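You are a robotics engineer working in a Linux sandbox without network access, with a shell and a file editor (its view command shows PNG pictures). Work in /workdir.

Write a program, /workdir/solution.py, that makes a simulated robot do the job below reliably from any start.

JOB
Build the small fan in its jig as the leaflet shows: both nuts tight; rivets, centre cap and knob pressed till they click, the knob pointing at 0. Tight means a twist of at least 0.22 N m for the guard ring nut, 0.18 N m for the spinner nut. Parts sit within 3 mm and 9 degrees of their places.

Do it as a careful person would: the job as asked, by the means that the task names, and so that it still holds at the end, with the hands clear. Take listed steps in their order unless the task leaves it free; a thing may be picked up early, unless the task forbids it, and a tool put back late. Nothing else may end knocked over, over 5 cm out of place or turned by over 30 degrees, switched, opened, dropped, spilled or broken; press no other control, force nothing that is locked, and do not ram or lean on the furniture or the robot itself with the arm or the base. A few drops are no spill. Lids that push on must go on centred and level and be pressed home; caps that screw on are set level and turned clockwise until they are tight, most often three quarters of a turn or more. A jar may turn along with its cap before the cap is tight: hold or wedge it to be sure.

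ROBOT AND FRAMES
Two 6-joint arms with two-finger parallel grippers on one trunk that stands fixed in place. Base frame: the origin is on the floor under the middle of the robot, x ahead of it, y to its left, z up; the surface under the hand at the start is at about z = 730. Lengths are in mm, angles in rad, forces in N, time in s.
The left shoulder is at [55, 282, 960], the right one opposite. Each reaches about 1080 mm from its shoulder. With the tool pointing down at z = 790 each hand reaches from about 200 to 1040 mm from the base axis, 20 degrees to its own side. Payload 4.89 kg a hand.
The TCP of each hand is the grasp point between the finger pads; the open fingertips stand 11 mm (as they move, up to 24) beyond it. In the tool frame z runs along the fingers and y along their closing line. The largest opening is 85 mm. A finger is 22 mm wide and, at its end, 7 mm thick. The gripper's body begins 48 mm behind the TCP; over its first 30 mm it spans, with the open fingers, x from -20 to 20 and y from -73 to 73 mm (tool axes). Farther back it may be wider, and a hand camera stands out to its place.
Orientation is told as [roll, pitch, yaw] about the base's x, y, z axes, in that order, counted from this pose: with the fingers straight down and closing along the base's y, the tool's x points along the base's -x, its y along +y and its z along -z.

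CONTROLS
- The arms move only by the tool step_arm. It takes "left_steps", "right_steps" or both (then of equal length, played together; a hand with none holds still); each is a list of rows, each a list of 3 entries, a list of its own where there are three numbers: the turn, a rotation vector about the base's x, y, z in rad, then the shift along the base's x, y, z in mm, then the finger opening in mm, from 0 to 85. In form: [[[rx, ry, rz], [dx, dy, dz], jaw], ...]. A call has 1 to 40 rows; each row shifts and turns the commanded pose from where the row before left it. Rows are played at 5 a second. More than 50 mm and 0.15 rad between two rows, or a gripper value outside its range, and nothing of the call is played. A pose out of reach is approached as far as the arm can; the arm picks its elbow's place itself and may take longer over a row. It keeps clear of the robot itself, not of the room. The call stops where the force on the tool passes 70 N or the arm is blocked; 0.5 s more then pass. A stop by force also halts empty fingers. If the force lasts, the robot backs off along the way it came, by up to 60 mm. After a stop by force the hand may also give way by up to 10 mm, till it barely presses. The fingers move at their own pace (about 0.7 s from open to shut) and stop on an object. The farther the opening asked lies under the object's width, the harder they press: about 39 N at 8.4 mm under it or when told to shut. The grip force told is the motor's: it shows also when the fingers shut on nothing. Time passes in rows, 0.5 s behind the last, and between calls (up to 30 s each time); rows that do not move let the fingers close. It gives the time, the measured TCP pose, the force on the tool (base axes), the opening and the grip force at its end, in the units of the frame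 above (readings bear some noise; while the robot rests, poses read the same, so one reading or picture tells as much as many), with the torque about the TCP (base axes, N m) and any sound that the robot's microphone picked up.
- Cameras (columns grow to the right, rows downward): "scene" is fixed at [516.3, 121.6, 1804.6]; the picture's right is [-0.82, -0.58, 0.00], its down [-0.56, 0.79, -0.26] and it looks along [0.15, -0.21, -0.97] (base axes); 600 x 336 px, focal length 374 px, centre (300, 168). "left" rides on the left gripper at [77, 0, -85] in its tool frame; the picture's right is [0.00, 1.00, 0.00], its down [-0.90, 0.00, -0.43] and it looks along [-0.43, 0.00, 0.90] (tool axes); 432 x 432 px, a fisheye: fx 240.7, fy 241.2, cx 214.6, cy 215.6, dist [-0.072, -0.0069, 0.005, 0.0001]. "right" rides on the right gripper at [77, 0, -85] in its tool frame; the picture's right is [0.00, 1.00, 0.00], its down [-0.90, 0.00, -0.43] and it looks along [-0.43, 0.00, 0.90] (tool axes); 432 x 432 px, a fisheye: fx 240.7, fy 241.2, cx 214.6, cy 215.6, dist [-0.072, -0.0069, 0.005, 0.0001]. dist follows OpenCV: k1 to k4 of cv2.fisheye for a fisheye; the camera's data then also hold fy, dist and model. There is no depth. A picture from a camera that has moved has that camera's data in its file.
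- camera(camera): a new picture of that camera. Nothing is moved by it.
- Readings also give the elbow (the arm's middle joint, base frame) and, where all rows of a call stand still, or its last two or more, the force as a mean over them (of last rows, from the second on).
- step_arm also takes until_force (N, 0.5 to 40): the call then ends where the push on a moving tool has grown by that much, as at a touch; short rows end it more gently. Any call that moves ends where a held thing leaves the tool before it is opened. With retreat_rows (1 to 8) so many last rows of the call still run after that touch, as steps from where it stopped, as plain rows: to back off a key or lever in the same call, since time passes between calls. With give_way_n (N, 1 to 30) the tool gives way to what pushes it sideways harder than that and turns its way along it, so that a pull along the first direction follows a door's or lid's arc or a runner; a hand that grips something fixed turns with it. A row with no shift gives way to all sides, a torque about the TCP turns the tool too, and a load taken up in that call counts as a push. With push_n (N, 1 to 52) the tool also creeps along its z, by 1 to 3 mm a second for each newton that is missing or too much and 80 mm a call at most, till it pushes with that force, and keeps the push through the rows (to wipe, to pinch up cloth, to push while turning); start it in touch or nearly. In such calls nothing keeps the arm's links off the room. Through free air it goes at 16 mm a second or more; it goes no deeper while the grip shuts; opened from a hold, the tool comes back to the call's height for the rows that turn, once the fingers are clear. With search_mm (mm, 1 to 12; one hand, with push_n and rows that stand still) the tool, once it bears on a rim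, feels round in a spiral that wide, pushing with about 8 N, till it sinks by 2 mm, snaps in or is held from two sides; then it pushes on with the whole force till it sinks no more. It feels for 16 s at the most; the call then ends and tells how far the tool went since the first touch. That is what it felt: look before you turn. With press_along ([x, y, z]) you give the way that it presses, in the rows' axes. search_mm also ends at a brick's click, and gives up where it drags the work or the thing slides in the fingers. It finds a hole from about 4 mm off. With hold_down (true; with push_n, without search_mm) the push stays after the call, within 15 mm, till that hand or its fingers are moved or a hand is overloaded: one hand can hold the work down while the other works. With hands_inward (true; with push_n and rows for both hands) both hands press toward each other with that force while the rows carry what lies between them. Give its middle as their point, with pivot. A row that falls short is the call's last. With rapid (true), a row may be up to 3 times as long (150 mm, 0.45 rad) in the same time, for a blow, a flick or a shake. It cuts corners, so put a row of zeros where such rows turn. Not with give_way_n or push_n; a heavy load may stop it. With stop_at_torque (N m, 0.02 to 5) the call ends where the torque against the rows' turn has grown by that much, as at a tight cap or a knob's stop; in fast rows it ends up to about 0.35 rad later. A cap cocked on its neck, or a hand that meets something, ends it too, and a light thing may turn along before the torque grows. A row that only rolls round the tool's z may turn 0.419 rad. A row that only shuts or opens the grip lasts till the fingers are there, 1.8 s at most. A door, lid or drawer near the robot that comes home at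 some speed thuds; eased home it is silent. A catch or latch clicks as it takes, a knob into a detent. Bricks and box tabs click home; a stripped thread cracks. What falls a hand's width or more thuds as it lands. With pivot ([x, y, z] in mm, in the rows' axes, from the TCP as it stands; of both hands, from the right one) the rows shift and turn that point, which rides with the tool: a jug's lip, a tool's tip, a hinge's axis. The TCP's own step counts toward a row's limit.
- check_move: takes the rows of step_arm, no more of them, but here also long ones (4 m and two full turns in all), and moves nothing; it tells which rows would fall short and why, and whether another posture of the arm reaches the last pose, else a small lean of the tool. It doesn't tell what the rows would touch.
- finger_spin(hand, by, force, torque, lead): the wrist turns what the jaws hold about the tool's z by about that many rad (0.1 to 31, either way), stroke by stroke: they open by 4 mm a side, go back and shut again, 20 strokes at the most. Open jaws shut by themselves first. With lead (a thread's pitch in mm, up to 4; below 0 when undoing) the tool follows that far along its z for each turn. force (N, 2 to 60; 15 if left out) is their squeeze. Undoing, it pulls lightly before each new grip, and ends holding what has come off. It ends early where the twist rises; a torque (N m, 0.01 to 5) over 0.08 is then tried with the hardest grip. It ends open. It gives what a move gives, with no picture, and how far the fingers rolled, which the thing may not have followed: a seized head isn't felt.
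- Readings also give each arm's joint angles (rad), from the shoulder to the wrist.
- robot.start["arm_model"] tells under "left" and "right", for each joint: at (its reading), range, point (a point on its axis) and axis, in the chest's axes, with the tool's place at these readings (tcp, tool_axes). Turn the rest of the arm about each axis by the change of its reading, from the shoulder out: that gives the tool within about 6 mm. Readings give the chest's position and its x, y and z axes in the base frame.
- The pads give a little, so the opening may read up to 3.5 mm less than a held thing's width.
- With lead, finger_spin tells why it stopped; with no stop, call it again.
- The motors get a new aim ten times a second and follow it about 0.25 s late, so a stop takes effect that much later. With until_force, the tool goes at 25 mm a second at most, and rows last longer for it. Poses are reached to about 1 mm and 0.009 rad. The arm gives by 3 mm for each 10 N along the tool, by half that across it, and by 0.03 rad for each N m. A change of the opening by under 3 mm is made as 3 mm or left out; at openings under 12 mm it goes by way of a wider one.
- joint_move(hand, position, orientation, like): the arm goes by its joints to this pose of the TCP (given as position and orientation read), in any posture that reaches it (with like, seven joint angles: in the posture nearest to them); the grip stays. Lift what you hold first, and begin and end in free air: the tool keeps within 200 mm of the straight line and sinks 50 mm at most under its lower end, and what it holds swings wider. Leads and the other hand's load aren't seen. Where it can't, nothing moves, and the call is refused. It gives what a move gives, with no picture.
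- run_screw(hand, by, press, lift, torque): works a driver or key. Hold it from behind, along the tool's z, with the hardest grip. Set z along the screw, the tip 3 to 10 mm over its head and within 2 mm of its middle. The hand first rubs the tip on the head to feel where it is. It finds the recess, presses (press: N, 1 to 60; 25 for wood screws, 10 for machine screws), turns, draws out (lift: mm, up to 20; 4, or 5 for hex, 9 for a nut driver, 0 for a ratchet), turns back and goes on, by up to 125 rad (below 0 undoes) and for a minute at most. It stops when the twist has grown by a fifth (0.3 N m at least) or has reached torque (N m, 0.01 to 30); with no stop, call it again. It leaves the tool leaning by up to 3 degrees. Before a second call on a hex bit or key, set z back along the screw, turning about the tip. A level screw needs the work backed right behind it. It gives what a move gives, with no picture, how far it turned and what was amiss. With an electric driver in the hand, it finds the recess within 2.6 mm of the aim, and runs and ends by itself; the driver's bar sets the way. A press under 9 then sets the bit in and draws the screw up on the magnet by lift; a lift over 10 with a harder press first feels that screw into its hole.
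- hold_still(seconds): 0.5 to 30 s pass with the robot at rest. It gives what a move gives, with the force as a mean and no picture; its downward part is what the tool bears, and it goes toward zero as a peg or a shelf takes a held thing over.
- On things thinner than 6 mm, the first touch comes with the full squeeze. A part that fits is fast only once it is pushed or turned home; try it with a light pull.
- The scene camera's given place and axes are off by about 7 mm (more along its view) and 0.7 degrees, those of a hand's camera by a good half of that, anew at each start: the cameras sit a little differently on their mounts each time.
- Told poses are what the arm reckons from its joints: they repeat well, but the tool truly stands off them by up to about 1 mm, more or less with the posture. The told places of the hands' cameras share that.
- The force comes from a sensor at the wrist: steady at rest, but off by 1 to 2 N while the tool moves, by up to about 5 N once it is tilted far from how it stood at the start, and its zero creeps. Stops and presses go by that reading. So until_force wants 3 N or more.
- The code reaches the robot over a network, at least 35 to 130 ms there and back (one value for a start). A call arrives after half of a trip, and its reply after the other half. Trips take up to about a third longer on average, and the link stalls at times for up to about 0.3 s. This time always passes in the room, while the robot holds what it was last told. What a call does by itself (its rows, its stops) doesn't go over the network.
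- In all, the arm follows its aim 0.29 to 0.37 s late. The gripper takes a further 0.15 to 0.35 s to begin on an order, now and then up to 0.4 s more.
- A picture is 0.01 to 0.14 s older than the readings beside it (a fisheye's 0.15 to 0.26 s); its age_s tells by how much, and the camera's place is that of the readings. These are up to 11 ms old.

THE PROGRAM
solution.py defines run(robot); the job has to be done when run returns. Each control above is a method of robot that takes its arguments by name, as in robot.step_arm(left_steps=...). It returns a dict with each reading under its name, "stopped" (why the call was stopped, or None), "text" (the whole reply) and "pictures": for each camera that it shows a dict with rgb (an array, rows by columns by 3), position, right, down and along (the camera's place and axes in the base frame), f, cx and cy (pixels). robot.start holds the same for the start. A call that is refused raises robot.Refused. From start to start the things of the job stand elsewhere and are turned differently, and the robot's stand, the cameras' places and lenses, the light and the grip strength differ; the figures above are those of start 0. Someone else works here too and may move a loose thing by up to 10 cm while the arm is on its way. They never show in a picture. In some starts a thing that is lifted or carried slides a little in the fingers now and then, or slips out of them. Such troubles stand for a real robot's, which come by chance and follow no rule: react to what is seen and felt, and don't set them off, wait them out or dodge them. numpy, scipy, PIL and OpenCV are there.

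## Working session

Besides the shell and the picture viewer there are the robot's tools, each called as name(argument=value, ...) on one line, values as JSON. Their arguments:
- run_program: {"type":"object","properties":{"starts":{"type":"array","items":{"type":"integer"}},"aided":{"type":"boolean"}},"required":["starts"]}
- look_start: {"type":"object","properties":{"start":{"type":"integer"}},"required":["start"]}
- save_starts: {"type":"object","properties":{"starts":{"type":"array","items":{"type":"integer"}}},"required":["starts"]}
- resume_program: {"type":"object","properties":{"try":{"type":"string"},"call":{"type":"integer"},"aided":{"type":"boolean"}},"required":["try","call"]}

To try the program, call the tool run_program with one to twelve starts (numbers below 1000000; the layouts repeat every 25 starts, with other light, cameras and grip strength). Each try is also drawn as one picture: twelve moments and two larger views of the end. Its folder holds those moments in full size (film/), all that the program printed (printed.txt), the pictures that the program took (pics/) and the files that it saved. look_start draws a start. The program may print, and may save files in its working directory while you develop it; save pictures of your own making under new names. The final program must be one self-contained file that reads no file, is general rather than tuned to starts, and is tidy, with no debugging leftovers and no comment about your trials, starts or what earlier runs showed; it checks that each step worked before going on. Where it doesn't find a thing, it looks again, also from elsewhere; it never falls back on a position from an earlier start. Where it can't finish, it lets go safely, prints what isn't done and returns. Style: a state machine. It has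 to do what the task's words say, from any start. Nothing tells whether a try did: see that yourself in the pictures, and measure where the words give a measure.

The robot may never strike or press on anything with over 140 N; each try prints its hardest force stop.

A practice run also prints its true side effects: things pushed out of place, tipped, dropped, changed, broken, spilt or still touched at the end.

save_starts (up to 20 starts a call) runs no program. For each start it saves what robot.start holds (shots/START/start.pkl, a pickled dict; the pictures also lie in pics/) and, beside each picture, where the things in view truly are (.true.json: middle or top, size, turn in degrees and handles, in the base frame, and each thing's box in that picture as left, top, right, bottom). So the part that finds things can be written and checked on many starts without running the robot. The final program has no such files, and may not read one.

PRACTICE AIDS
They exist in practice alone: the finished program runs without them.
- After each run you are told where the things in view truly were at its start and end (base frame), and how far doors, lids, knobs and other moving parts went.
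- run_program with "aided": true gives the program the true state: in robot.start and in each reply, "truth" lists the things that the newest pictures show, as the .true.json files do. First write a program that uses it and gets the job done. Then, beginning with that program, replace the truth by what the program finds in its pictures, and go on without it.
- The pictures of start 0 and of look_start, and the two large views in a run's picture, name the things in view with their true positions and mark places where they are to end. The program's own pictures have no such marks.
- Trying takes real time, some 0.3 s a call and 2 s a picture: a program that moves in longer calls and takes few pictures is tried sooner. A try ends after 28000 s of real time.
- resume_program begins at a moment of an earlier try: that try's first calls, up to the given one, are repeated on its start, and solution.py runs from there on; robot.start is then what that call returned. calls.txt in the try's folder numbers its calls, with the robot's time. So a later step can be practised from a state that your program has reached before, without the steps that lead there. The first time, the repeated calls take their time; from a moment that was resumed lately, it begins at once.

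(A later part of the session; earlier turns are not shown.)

```bash
cd /workdir && wc -l src/*.py && cat src/a_base.py src/b_arm.py
```

```text
    95 src/a_base.py
   177 src/b_arm.py
   283 src/c_vision.py
    98 src/d_jig.py
   568 src/e_parts.py
   207 src/f_find.py
   254 src/g_cell.py
   256 src/h_plan.py
   564 src/i_job.py
  2502 total
"""Build the small fan in its jig.

Lengths are in mm, angles in rad.  Poses are 4 x 4 matrices.  The jig frame has its origin on the
motor's axis at the height of the table top, with x pointing from the dial to the motor.
"""
from collections import Counter, namedtuple
from copy import copy
from functools import lru_cache
from itertools import product

import cv2
import numpy as np
from scipy.ndimage import map_coordinates, maximum_filter
from scipy.spatial.transform import Rotation

UP = np.array([0.0, 0.0, 1.0])
DOWN_AXES = np.diag([-1.0, 1.0, -1.0])


class Setback(Exception):
    """A step did not work this time; it may be tried again."""


# ---------------------------------------------------------------- poses

def turn(vector):
    return Rotation.from_rotvec(vector).as_matrix()


def pose(position=(0, 0, 0), axes=None, yaw=0.0):
    T = np.eye(4)
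    T[:3, :3] = turn([0, 0, yaw]) if axes is None else axes
    T[:3, 3] = position
    return T


def tool_pose(position, yaw=0.0, lean=0.0, roll=0.0):
    """Fingers down, then leaning forward (away from the hand's camera), then turned by yaw."""
    return pose(position, Rotation.from_euler("xyz", [roll, -lean, yaw]).as_matrix() @ DOWN_AXES)


def inverse(T):
    return pose(-T[:3, :3].T @ T[:3, 3], T[:3, :3].T)


def apply(T, points):
    return np.asarray(points, float) @ T[:3, :3].T + T[:3, 3]


def shifted(T, by):
    return pose(T[:3, 3] + by, T[:3, :3])


def raised(T, height):
    return shifted(T, UP * height)


def nudged(T, step):
    """T moved in its own frame by three lengths and three turns."""
    return T @ pose(step[:3], turn(step[3:]))


def difference(A, B):
    """The shift and the turn, in base axes, that lead from A to B."""
    return B[:3, 3] - A[:3, 3], Rotation.from_matrix(B[:3, :3] @ A[:3, :3].T).as_rotvec()


def distance(A, B):
    return float(np.linalg.norm(A[:3, 3] - B[:3, 3]))


def yaw_of(T):
    return float(np.arctan2(T[1, 0] - T[0, 1], T[0, 0] + T[1, 1]))


def tilt_of(T):
    return float(np.arccos(np.clip(T[2, 2], -1, 1)))


def level(T, height):
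    """T set level at that height."""
    return pose([*T[:2, 3], height], yaw=yaw_of(T))


def wrap(angle, period=2 * np.pi):
    return (angle + period / 2) % period - period / 2


def unit(v):
    return v / (np.linalg.norm(v, axis=-1, keepdims=True) + 1e-12)


def heading(angle):
    return np.stack([np.cos(angle), np.sin(angle), 0 * np.asarray(angle, float)], -1)


# ---------------------------------------------------------------- the arms

CAMERA_PLACE, CAMERA_AXIS = np.array([77.0, 0.0, -85.0]), np.array([-0.43, 0.0, 0.903])
OPEN = 85.0


def fingertip(opening):
    """How far the fingertips stand beyond the TCP; they advance as the linkage closes."""
    swing = (opening / 2 - 4.9) / 57.1
    return 11.0 + 0.93 * (57.1 * np.sqrt(1 - swing ** 2) - 43.0)


@lru_cache(maxsize=None)
def hull(opening):
    """Points on the outside of the gripper and its camera, in the tool frame."""
    tip, half = fingertip(opening), opening / 2
    finger = [(11, half + out, tip - back) for out, back in (
        (0, 0), (3.5, 0), (7, 0), (0, 7), (9, 7), (0, 14), (11, 12), (13, 18), (17, 24), (21, 30))]
    sections = [*finger, (14, half + 24, tip - 36), (20, half + 31, -48), (20, 68, -72),
                *((20, y, -48) for y in np.arange(0, half + 20, 14))]
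    points = [(x * a, y * b, z) for x, y, z in sections for a in (-1, -0.5, 0, 0.5, 1) for b in (-1, 1)]
    around = heading(np.arange(24) * np.pi / 12)
    body = [around * radius + UP * z for radius, z in ((34, -72), (52, -79), (52, -110), (52, -140), (52, -170))]
    box = np.array([(a, b, c) for a in (-20, 0, 20) for b in (-18, 0, 18) for c in (-20, 14)])
    return np.vstack([points, *body, CAMERA_PLACE + box])


# What is left of the arm's length, of the room before the trunk and of the wrist's range (below zero: nothing);
# the last joint's angle; where the wrist's joints and the forearm's end are.
Posture = namedtuple("Posture", "stretch room supple roll wrist")


class Reach:
    """Closed-form reach of one arm in its usual posture, from the robot's arm model."""

    def __init__(self, model, chest):
        points, axes = np.array(model["point"]) + chest, np.array(model["axis"])
        tcp, side = np.array(model["tcp"]) + chest, axes[1]

        def span(a, b):
            return np.linalg.norm(np.cross(b - a, side))

        self.base = points[0]
        self.length = span(points[1], points[3]) + span(points[3], points[4])
        self.neck = abs((points[6] - points[5]) @ axes[5])
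        self.hand = abs((tcp - points[5]) @ axes[6])
        self.offset = (points[6] - points[0]) @ side
        self.roll_limit = model["range"][6][1] - 0.12

    def solve(self, T):
        x, z = T[:3, 0], T[:3, 2]
        centre = T[:3, 3] - self.hand * z
        flat = (centre - self.base)[:2]
        bearing = np.arctan2(flat[1], flat[0]) - np.arcsin(np.clip(self.offset / np.hypot(*flat), -1, 1))
        ahead = heading(bearing)
        across = np.array([-z[2] * ahead[0], -z[2] * ahead[1], z @ ahead])
        axis = unit(across)
        wrist = centre - self.neck * axis
        out, high = (wrist - self.base) @ ahead, wrist[2] - self.base[2]
        roll = np.arctan2(-axis @ T[:3, 1], -axis @ x)
        supple = min(self.roll_limit - abs(roll), np.linalg.norm(across) - 0.45)
        joints = np.array([centre, wrist, wrist - self.offset * heading(bearing + np.pi / 2)])
        return Posture(self.length - np.hypot(out, high), out - 215.0, 200.0 * supple, roll, joints)


class Hand:
    """One arm with its gripper and camera."""

    def __init__(self, robot, name, start):
        self.robot, self.name = robot, name
        self.side = 1 if name == "left" else -1
        self.reach = Reach(start["arm_model"][name], np.array(start["chest position"]))
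        self.mount = np.zeros(6)
        self.jaw, self.clicked = OPEN, False
        self.read(start)
        self.aim = self.at

    def read(self, reply):
        roll, pitch, yaw = reply[self.name + "_orientation"]
        self.at = tool_pose(reply[self.name + "_position"], yaw, -pitch, roll)
        self.force = np.array(reply[self.name + "_wrist_force"])
        self.width = reply[self.name + "_grip_width"]
        self.stopped, self.text = reply["stopped"] or "", reply["text"]
        self.listen(reply)

    def listen(self, reply):
        self.clicked |= any(line.startswith("heard") and ("snap" in line or "click" in line)
                            for line in reply["text"].split("\n"))

    def play(self, path, rest=0, **options):
        """Play the poses as rows, then `rest` still rows.  True if nothing stopped the hand."""
        path = list(path)
        path += [path[-1] if path else self.aim] * rest
        for first in range(0, len(path), 40):
            rows = []
            for T in path[first:first + 40]:
                shift, rotation = difference(self.aim, T)
                shift, rotation = shift.round(1), rotation.round(3)
                rows.append([rotation.tolist(), shift.tolist(), round(float(self.jaw), 1)])
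                self.aim = pose(self.aim[:3, 3] + shift, turn(rotation) @ self.aim[:3, :3])
            self.read(self.robot.step_arm(**{self.name + "_steps": rows}, **options))
            if self.stopped or "out of reach" in self.text:
                self.aim = self.at
                return False
        return True

    def line(self, goal, stride=30.0, start=None):
        start = self.aim if start is None else start
        shift, rotation = difference(start, goal)
        count = int(max(1, np.ceil(np.linalg.norm(shift) / stride), np.ceil(np.linalg.norm(rotation) / 0.12)))
        return [pose(start[:3, 3] + shift * k / count, turn(rotation * k / count) @ start[:3, :3])
                for k in range(1, count + 1)]

    def glide(self, path, rest=2):
        """Follow the poses through free air.  At rest the aim is drawn toward where the hand truly is."""
        if not self.play(path, rest):
            raise Setback(f"the {self.name} hand was held up: {self.stopped or 'out of reach'}")
        if rest >= 2:
            shift, rotation = difference(self.aim, self.at)
            self.aim = pose(self.aim[:3, 3] + shift * (1.0 if np.linalg.norm(shift) > 1.5 else 0.3),
                            turn(rotation * (1.0 if np.linalg.norm(rotation) > 0.018 else 0.3)) @ self.aim[:3, :3])

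    def move(self, goal, stride=30.0, rest=2):
        self.glide(self.line(goal, stride), rest)

    def settle(self, goal, tolerance):
        """Move to the goal, and take out what the joints' dead band leaves by short hops."""
        self.move(goal, 10.0)
        for _ in range(4):
            shift, rotation = difference(self.at, goal)
            if np.linalg.norm(shift[:2]) < tolerance and np.linalg.norm(rotation) < 0.025 * tolerance:
                return
            hop = pose(goal[:3, 3] + UP * 2.5, turn([0, 0, 0.02]) @ goal[:3, :3])
            self.glide([hop, hop, goal])

    def touch(self, way, force, stride=2.0):
        """Shift by the vector till the hand meets something.  True if it did."""
        start = self.aim
        if self.play(self.line(shifted(start, way), stride), until_force=force):
            return False
        if "as was asked" not in self.stopped:
            raise Setback(f"the {self.name} hand was held up: {self.stopped or 'out of reach'}")
        self.aim = shifted(start, unit(way) * (difference(start, self.at)[0] @ unit(way)))
        return True

    def press(self, force, **options):
        """Push straight down with the force, then ease off.  Returns the pose under the push."""
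        self.play([], rest=7, push_n=force, press_along=[0, 0, -1], **options)
        pressed = self.at
        if not self.stopped:
            self.play([], rest=5, push_n=2.0, press_along=[0, 0, -1])
        self.aim = self.at
        return pressed

    def twist(self, angle, stride, pitch=0.0, **options):
        """Turn about the tool's axis, following a thread of that pitch.  True if nothing stopped the hand."""
        turns = np.linspace(0, angle, int(abs(angle) / stride) + 2)[1:]
        return self.play([raised(self.aim @ pose(yaw=a), -a * pitch / (2 * np.pi)) for a in turns],
                         rapid=stride > 0.15, **options)

    def room_to_turn(self, sense):
        """How far the last joint can still turn the tool clockwise (sense 1) or back (sense -1)."""
        return max(0.0, self.reach.roll_limit + sense * self.reach.solve(self.aim).roll)

    def spin(self, **options):
        self.read(self.robot.finger_spin(hand=self.name, **options))
        self.aim, self.jaw = self.at, self.width

    def grip(self, opening):
        self.jaw = float(np.clip(opening, 0.0, OPEN))
        self.play([], rest=1)

    def picture(self):
        reply = self.robot.camera(camera=self.name)
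        self.listen(reply)
        return View(reply["pictures"][self.name], self)
```

```bash
cd /workdir && cat src/c_vision.py src/d_jig.py
```

```text
# ---------------------------------------------------------------- pictures and edge fitting

Edge = namedtuple("Edge", "feature points outward along")
LEAST_STEP = {"light": 0.18, "dark": 0.18, "green": 0.07, "grey": 0.09, "lime": 0.07, "black": 0.2, "any": 0.1,
              "blackness": 0.2}


class View:
    """A fisheye picture with the pose of its camera and of the tool that carries it."""

    def __init__(self, picture, hand):
        self.rgb = picture["rgb"]
        self.focal = np.array([picture["f"], picture["fy"]])
        self.centre = np.array([picture["cx"], picture["cy"]])
        self.dist = np.array(picture["dist"])
        left, _, right = np.linalg.svd(np.array([picture["right"], picture["down"], picture["along"]]).T)
        self.told = pose(picture["position"], left @ right)
        self.place(nudged(self.told, hand.mount))
        self.tool, self.opening = hand.at, hand.width
        colour = cv2.GaussianBlur(self.rgb.astype(np.float32), (0, 0), 0.6) + 6
        r, g, b = colour.transpose(2, 0, 1)
        total = r + g + b
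        self.features = {"light": np.log(total), "dark": -np.log(total), "grey": 3 * (b - r) / total,
                         "green": 3 * (g - (r + b) / 2) / total, "lime": 3 * (g - r) / total,
                         "black": -np.log(np.maximum(1.8 * r - b, 0.4 * r))}
        self.free = self.unhidden()
        wood = (self.free > 0) & (self.features["lime"] < -0.1)
        for name, low, high in (("grey", 0.12, 0.36), ("green", 0.1, 0.3), ("black", 0.2, 0.42)):
            over = self.features[name] - (np.median(self.features[name][wood]) if wood.any() else 0.0)
            self.features[name + "ness"] = np.clip((over - low) / (high - low), 0, 1)
        self.features["blackness"] *= self.features["greyness"]

    def place(self, camera):
        self.camera, self.eye = camera, camera[:3, 3]

    def project(self, points, camera=None):
        camera = self.camera if camera is None else camera
        q = (np.asarray(points, float) - camera[:3, 3]) @ camera[:3, :3]
        off = np.hypot(q[..., 0], q[..., 1]) + 1e-9
        angle = np.arctan2(off, q[..., 2])
        bent = angle * (1 + angle ** 2 * np.polyval(self.dist[::-1], np.minimum(angle, 1.4) ** 2))
        return q[..., :2] * (bent / off)[..., None] * self.focal + self.centre

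    def unhidden(self):
        """1 where the picture shows the room: inside the lens's circle and not behind the fingers."""
        height, width = self.rgb.shape[:2]
        free = np.zeros((height, width), np.uint8)
        cv2.circle(free, tuple(int(v) for v in self.centre), 232, 1, -1)
        tip, half = fingertip(self.opening), self.opening / 2
        blocks = [[(x, s * y, z) for x in (-deep, deep) for y in ys for z in zs]
                  for s in (-1, 1) for deep, ys, zs in (
                      (12, (half - 0.5, half + 8.5), (tip + 0.5, tip - 38)),
                      (11, (half + 2, half + 15), (tip - 16, tip - 38)),
                      (15, (half + 2, half + 25), (tip - 34, tip - 60)),
                      (20, (0, half + 33), (-52, -84)))]
        for block in blocks:
            self.blot(free, apply(self.tool, block))
        return cv2.erode(free, np.ones((5, 5), np.uint8), borderValue=0)

    def blot(self, free, points):
        outline = cv2.convexHull(self.project(points).astype(np.float32))
        cv2.fillConvexPoly(free, np.round(outline).astype(np.int32), 0)

    def past(self, *bodies):
        """This view, without what is hidden behind the bodies, each given by points that span it."""
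        view, free = copy(self), np.ones_like(self.free)
        for points in bodies:
            self.blot(free, points)
        view.free = self.free & cv2.erode(free, np.ones((5, 5), np.uint8))
        return view

    def sample(self, feature, pixels):
        return map_coordinates(self.features[feature], [pixels[..., 1], pixels[..., 0]], order=1, mode="nearest")

    def fall(self, feature, inner, outer):
        """How much the feature falls from the inner pixels to the outer; "any" is any change of colour."""
        if feature != "any":
            return self.sample(feature, inner) - self.sample(feature, outer)
        return np.sqrt(sum((weight * self.fall(name, inner, outer)) ** 2
                           for name, weight in (("light", 0.6), ("grey", 1.0), ("green", 1.0))))

    def shows(self, pixels):
        return map_coordinates(self.free, [pixels[..., 1], pixels[..., 0]], order=0, cval=0) > 0

    def normals(self, T, edge):
        """The edge's pixels, and unit vectors across it that point to the outside."""
        pixels = self.project(apply(T, edge.points))
        along = unit(self.project(apply(T, edge.points + 0.1 * edge.along)) - pixels)
        across = along[:, ::-1] * [1, -1]
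        outward = self.project(apply(T, edge.points + 0.1 * edge.outward)) - pixels
        return pixels, across * np.sign(np.sum(across * outward, 1))[:, None]

    def seek(self, T, edge, reach, offset=0.0):
        """Where the feature falls most steeply across the edge, within reach pixels of it."""
        pixels, across = self.normals(T, edge)
        pixels = pixels + offset
        steps = np.arange(-reach - 1, reach + 1.01, 0.25)
        scan = pixels[:, None] + steps[:, None] * across[:, None]
        fall, steps = self.fall(edge.feature, scan[:, :-6], scan[:, 6:]), steps[3:-3]
        best = np.argmax(fall * np.exp(-0.5 * (steps / (1.5 * reach)) ** 2), 1)
        peak = fall[np.arange(len(best)), best]
        weight = np.clip(fall - 0.6 * peak[:, None], 0, None) * (np.abs(steps - steps[best][:, None]) <= 1.5)
        found = pixels + across * (weight @ steps / (weight.sum(1) + 1e-9))[:, None]
        seen = self.shows(pixels) & self.shows(found)
        good = seen & (peak > LEAST_STEP[edge.feature]) & (best > 0) & (best < len(steps) - 1)
        return found, across, good, seen

    def response(self, T, edges, offsets, slack):
        """How well the picture bears out the edges (0 to 1) within slack pixels, for each of the pixel offsets."""
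        total, count = np.zeros(len(offsets)), 0
        for edge in edges:
            pixels, across = self.normals(T, edge)
            at = pixels[None] + offsets[:, None]
            fall = self.fall(edge.feature, at - slack * across, at + slack * across)
            total += (np.clip(fall / (3 * LEAST_STEP[edge.feature]), -0.3, 1) * self.shows(at)).sum(1)
            count += self.shows(pixels).sum()
        return total / max(count, 12)

    def best_offset(self, T, edges, reach, stride=1.0):
        """The shift in the picture that suits the edges best, and how well."""
        steps = np.arange(-reach, reach + 0.1, stride)
        offsets = np.stack(np.meshgrid(steps, steps), -1).reshape(-1, 2)
        scores = self.response(T, edges, offsets, 1.2 if stride < 3 else stride)
        return offsets[np.argmax(scores)], scores.max()

    def plan(self, T, half, cell, features):
        """The features on the plane z = 0 of T as square maps (first index x), and where they are seen."""
        steps = np.arange(-half, half + 0.01, cell)
        x, y = np.meshgrid(steps, steps, indexing="ij")
        points = apply(T, np.stack([x, y, 0 * x], -1))
        pixels = self.project(points)
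        return [self.sample(name, pixels) for name in features], self.shows(pixels), points


def circle(feature, centre, radius, count, inward=False):
    """A level circle whose inside (or, with inward, whose outside) is rich in the feature."""
    angles = (np.arange(count) + 0.5) * 2 * np.pi / count
    radial = heading(angles)
    return Edge(feature, centre + radius * radial, -radial if inward else radial, heading(angles + np.pi / 2))


def segment(feature, start, end, outward, count):
    start, end = np.array(start, float), np.array(end, float)
    share = (np.arange(count)[:, None] + 0.5) / count
    return Edge(feature, start + share * (end - start), np.tile(np.array(outward, float), (count, 1)),
                np.tile(unit(end - start), (count, 1)))


def polygon(feature, corners, spacing, closed=True):
    """The sides of a nearly level polygon that is rich in the feature; corners run anticlockwise."""
    corners = np.array(corners, float)
    sides = list(zip(corners, np.roll(corners, -1, 0)))
    return [segment(feature, a, b, np.cross(unit(b - a), UP), max(1, round(np.linalg.norm(b - a) / spacing)))
            for a, b in (sides if closed else sides[:-1])]


def subset(edge, keep):
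    return Edge(edge.feature, edge.points[keep], edge.outward[keep], edge.along[keep])


def recoloured(edges, feature):
    return [edge._replace(feature=feature) for edge in edges]


def joined(edges):
    """One edge for each feature."""
    names = sorted({edge.feature for edge in edges if len(edge.points)})
    return [Edge(name, *(np.vstack([edge[k] for edge in edges if edge.feature == name]) for k in (1, 2, 3)))
            for name in names]


def repeated(edges, times):
    """The edges at each of `times` equal turns about z."""
    turns = [turn([0, 0, 2 * np.pi * k / times]) for k in range(times)]
    return [Edge(edge.feature, *(part @ R.T for part in edge[1:])) for R in turns for edge in edges]


def drum(feature, radius, bottom, top, eye, count=48):
    """The outline of an upright cylinder as seen from the eye."""
    edges = []
    for z, face_seen in ((top, eye[2] > top), (bottom, eye[2] < bottom)):
        rim = circle(feature, UP * z, radius, count)
        wall_seen = np.sum(rim.outward * (eye - rim.points), 1) > 0
        outward = rim.outward if face_seen else rim.outward * 0 + UP * np.sign(z - (top + bottom) / 2)
        edges.append(subset(rim._replace(outward=outward), wall_seen != face_seen))
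    return edges + flanks(feature, (radius, bottom), (radius, top), eye, 2 * np.pi * radius / count)


def flanks(feature, lower, upper, eye, spacing):
    """The two sides of a steep cone between two rings (radius, height), as seen from the eye."""
    away = np.hypot(eye[0], eye[1])
    if away < 1.5 * upper[0]:
        return []
    count = max(2, int((upper[1] - lower[1]) / spacing * away / np.linalg.norm(eye)))
    sides = [heading(np.arctan2(eye[1], eye[0]) + sign * np.arccos(upper[0] / away)) for sign in (-1, 1)]
    return [segment(feature, side * lower[0] + UP * lower[1], side * upper[0] + UP * upper[1], side, count)
            for side in sides]


def block(feature, lower, upper, eye, spacing):
    """The outline of a box between two corners, as seen from the eye."""
    bounds, edges, axes = np.array([lower, upper], float), [], np.eye(3)
    seen = np.array([eye < bounds[0], eye > bounds[1]])
    for along, (a, b) in enumerate(((1, 2), (0, 2), (0, 1))):
        for i, j in ((0, 0), (0, 1), (1, 0), (1, 1)):
            if seen[i, a] != seen[j, b]:
                ends = bounds * axes[along] + bounds[i] * axes[a] + bounds[j] * axes[b]
                outward = (2 * i - 1) * axes[a] + (2 * j - 1) * axes[b]
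                edges.append(segment(feature, *ends, outward, round(np.ptp(bounds[:, along]) / spacing)))
    return edges


def beside(edges, eye, radius, bottom, top):
    """The parts of the edges that are seen neither before nor behind an upright cylinder."""
    kept = []
    for edge in edges:
        ray = edge.points - eye
        limits = np.sort((np.array([bottom, top]) - eye[2]) / (ray[:, 2:] + 1e-9), 1)
        nearest = np.clip(-(ray[:, :2] @ eye[:2]) / (np.sum(ray[:, :2] ** 2, 1) + 1e-9), *limits.T)
        kept.append(subset(edge, np.linalg.norm(eye[:2] + nearest[:, None] * ray[:, :2], axis=1) > radius))
    return kept


def solve(misses, sigma, start, scale):
    """Robust Gauss-Newton: the parameters that make the misses (pixels) small, given their priors."""
    x, sigma = np.array(start, float), np.asarray(sigma, float)
    for _ in range(3):
        miss = misses(x)
        slope = np.stack([(misses(x + 1e-3 * step) - miss) / 1e-3 for step in np.diag(sigma)], 1)
        weight = 1 / (1 + (miss / scale) ** 2) / 0.6 ** 2
        normal = slope.T @ (slope * weight[:, None]) + np.eye(len(x))
        x = x - sigma * np.linalg.solve(normal, slope.T @ (weight * miss) + x / sigma)
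    return x


def fit(views, shape, guess, sigma, reaches=(4, 3, 2, 1.5), search=0, about=None):
    """The pose near the guess at which the shape's edges lie on those of the views, and the share that does.

    shape(eye) gives the edges that are seen from a place in the shape's frame.  sigma tells how far
    the pose may differ from the guess, along and about the axes of the pose `about` (else its own).
    With search, each view is first scanned that many pixels around the guess.
    """
    about = guess if about is None else about
    inner, x, share = inverse(about) @ guess, np.zeros(6), 0.0
    for number, reach in enumerate(reaches):
        T, sought, seen_count = nudged(about, x) @ inner, [], 0
        for view in views:
            edges = joined(shape(apply(inverse(T), view.eye)))
            offset = view.best_offset(T, edges, search)[0] if search and number == 0 else 0.0
            for edge in edges:
                found, across, good, seen = view.seek(T, edge, reach, offset)
                sought.append((view, edge.points[good], found[good], across[good]))
                seen_count += seen.sum()

        def misses(step):
            moved = nudged(about, step) @ inner
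            return np.concatenate([np.sum((view.project(apply(moved, points)) - found) * across, 1)
                                   for view, points, found, across in sought])

        if sum(len(item[1]) for item in sought) < 8:
            return T, 0.0
        x = solve(misses, sigma, x, 0.3 * (reach + (search if number == 0 else 0)))
        share = np.sum(np.abs(misses(x)) < 0.9) / max(seen_count, 20)
    return nudged(about, x) @ inner, float(share)


def disc_mean(image, radius, inner=-1.0):
    """The mean of the map over a disc (or ring) around each cell; radii are in cells."""
    steps = np.arange(-int(radius), int(radius) + 1)
    away = np.hypot(*np.meshgrid(steps, steps))
    kernel = ((away <= radius) & (away > inner)).astype(np.float32)
    return cv2.filter2D(image.astype(np.float32), -1, kernel / kernel.sum(), borderType=cv2.BORDER_CONSTANT)


def peaks(score, spacing, least, most=4):
    """The highest cells of the map, no two of them nearer than the spacing."""
    score, found = cv2.GaussianBlur(score.astype(np.float32), (0, 0), 1.0), []
    while len(found) < most and score.max() > least:
        found.append(np.unravel_index(np.argmax(score), score.shape))
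        cv2.circle(score, (int(found[-1][1]), int(found[-1][0])), int(spacing), 0.0, -1)
    return found


# ---------------------------------------------------------------- the jig

BOARD_TOP, BOARD_X, BOARD_Y = 9.0, (-225.0, 115.0), 400.0
TABLE_FRONT, WALL_Y = -262.0, -600.0
RAISED = 45.0        # a part whose middle is higher than this is on the fan
MOTOR_TOP, MOTOR_RADIUS = 83.0, 43.3
DIAL, DIAL_RADIUS = np.array([-168.0, 0.0, 45.7]), 32.2
POST_ANGLES = np.pi / 4 + np.arange(4) * np.pi / 2
POSTS, POST_TOP = heading(POST_ANGLES) * 121.5, 125.0
RIVET_SEAT, RACK_TOP = 120.0, 23.0
RACK_HOLES = [(x, y) for x in (-149.5, -194.5) for y in (-335.0, -378.0)]
HOLDERS = [(-211.5, -105.5 - 78.0 * k, 17.5) for k in range(3)]
# What is fixed, as boxes (x from, x to, y from, y to, top) and as rings (x, y, inner, outer radius, top).
FIXED_BOXES = np.array([(TABLE_FRONT, 900, -900, 900, 0), (*BOARD_X, -BOARD_Y, BOARD_Y, BOARD_TOP),
                        (-208, -136, -393, -320, RACK_TOP),
                        *((x - 8, x + 50, y - 4, y + 5, z) for x, y, z in HOLDERS),
                        *((x + 3, x + 15, y - 8, y + 9, 24) for x, y, _ in HOLDERS),
                        (-180, -156, -60, 60, 26), (-14, 14, -60, 60, 28),
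                        (170, 900, -900, 900, 110), (230, 900, -900, 900, 300)])
FIXED_RINGS = np.array([(0, 0, 0, 46, MOTOR_TOP + 1), (0, 0, 28, 33, 89), (0, 0, 0, 12, 99), (0, 0, 0, 8, 116),
                        (0, 0, 0, 3, 130), (-60, 0, 0, 22, 50), (-100, 0, 0, 36, 48), (-135, 0, 0, 42, 46),
                        (-168, 0, 0, 44, 46), (-168, 0, 0, 3, 58),
                        *((x, y, 0, 10, POST_TOP) for x, y, _ in POSTS)])


def spanned(*circles):
    """Points on level circles, each given as x, y, radius and height."""
    return np.vstack([heading(np.arange(12) * np.pi / 6) * radius + [x, y, z] for x, y, radius, z in circles])


FAN_BASE = spanned((-168, 0, 43, 9), (-168, 0, 43, 46), (-60, 0, 22, 50))
MOTOR, SHAFT = spanned((0, 0, 46, 9), (0, 0, 46, 84)), spanned((0, 0, 12, 87), (0, 0, 12, 99), (0, 0, 3, 130))
POST_BODIES = [spanned((x, y, 10, 9), (x, y, 10, POST_TOP)) for x, y, _ in POSTS]


def on_board(x, y):
    return (x > BOARD_X[0]) & (x < BOARD_X[1]) & (np.abs(y) < BOARD_Y)


def dial_shape(eye):
    return [circle("green", np.zeros(3), DIAL_RADIUS, 48)]


def jig_shape(eye):
    holes = [circle("dark", post + UP * POST_TOP, 4.9, 12) for post in POSTS]
    return [circle("grey", UP * MOTOR_TOP, MOTOR_RADIUS, 48), circle("green", DIAL, DIAL_RADIUS, 48), *holes]


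def spot_jig(view, table):
    """The jig's pose from one picture: a green dial in a white base, and the motor's face beside it."""
    middle = view.eye + [110, 0, 0]
    (green, grey), seen, points = view.plan(pose([*middle[:2], table + DIAL[2]]), 330, 3.0, ("lime", "grey"))
    pale = np.clip(grey + 0.45, 0, 0.3) / 0.3 * seen
    leafy = np.clip(green / 0.15, 0, 1) * seen
    score = disc_mean(leafy, 9) * disc_mean(pale * (1 - leafy), 14, 11.5)
    best = (0.0, None)
    for cell in peaks(score, 15, 0.15):
        dial, _ = fit([view], dial_shape, pose(points[cell]), [10, 10, 1, 0.01, 0.01, 0.01], (6, 4, 3, 2), search=5)
        guesses = [pose(dial[:3, 3], yaw=yaw) @ pose(-DIAL) for yaw in np.arange(-0.6, 0.61, 0.02)]
        for guess in sorted(guesses, key=lambda T: -view.best_offset(T, jig_shape(None), 2)[1])[:5]:
            T, share = fit([view], jig_shape, guess, [10, 10, 8, 0.01, 0.01, 0.05], (5, 4, 3, 2), search=3)
            best = max(best, (share, T), key=lambda item: item[0])
    return best[1] if best[0] > 0.45 else None


def calibrate(views_by_hand, jig):
    """Each camera's true seat on its hand, and the jig's pose, from pictures taken at different turns."""
    edges = joined(jig_shape(None))
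    views = [(k, view) for k, group in enumerate(views_by_hand) for view in group]
    mount_sigma, jitter_sigma = [5, 5, 5, 0.01, 0.01, 0.01], [0.2, 0.2, 0.2, 0.0005, 0.0005, 0.0005]
    hands = len(views_by_hand)
    sigma = np.r_[[20, 20, 10, 1e-4, 1e-4, 0.05], mount_sigma * hands, jitter_sigma * len(views)]
    x = np.zeros(len(sigma))

    def cameras(x):
        steps = x[6:].reshape(-1, 6)
        return [nudged(view.told, steps[k] + steps[hands + n]) for n, (k, view) in enumerate(views)]

    for number, reach in enumerate((5, 4, 3, 2, 1.5)):
        T, sought = nudged(jig, x[:6]), []
        for n, ((_, view), camera) in enumerate(zip(views, cameras(x))):
            view.place(camera)
            offset = view.best_offset(T, edges, 18)[0] if number == 0 else 0.0
            for edge in edges:
                found, across, good, _ = view.seek(T, edge, reach, offset)
                sought.append((n, edge.points[good], found[good], across[good]))

        def misses(x):
            T, placed = nudged(jig, x[:6]), cameras(x)
            return np.concatenate([np.sum((views[n][1].project(apply(T, points), placed[n]) - found) * across, 1)
                                   for n, points, found, across in sought])

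        x = solve(misses, sigma, x, 6.0 if number == 0 else 0.3 * reach)
    borne_out = np.sum(np.abs(misses(x)) < 0.7) / (len(views) * sum(len(edge.points) for edge in edges))
    T = nudged(jig, x[:6])
    return x[6:6 + 6 * hands].reshape(-1, 6), level(T, T[2, 3]), borne_out
```

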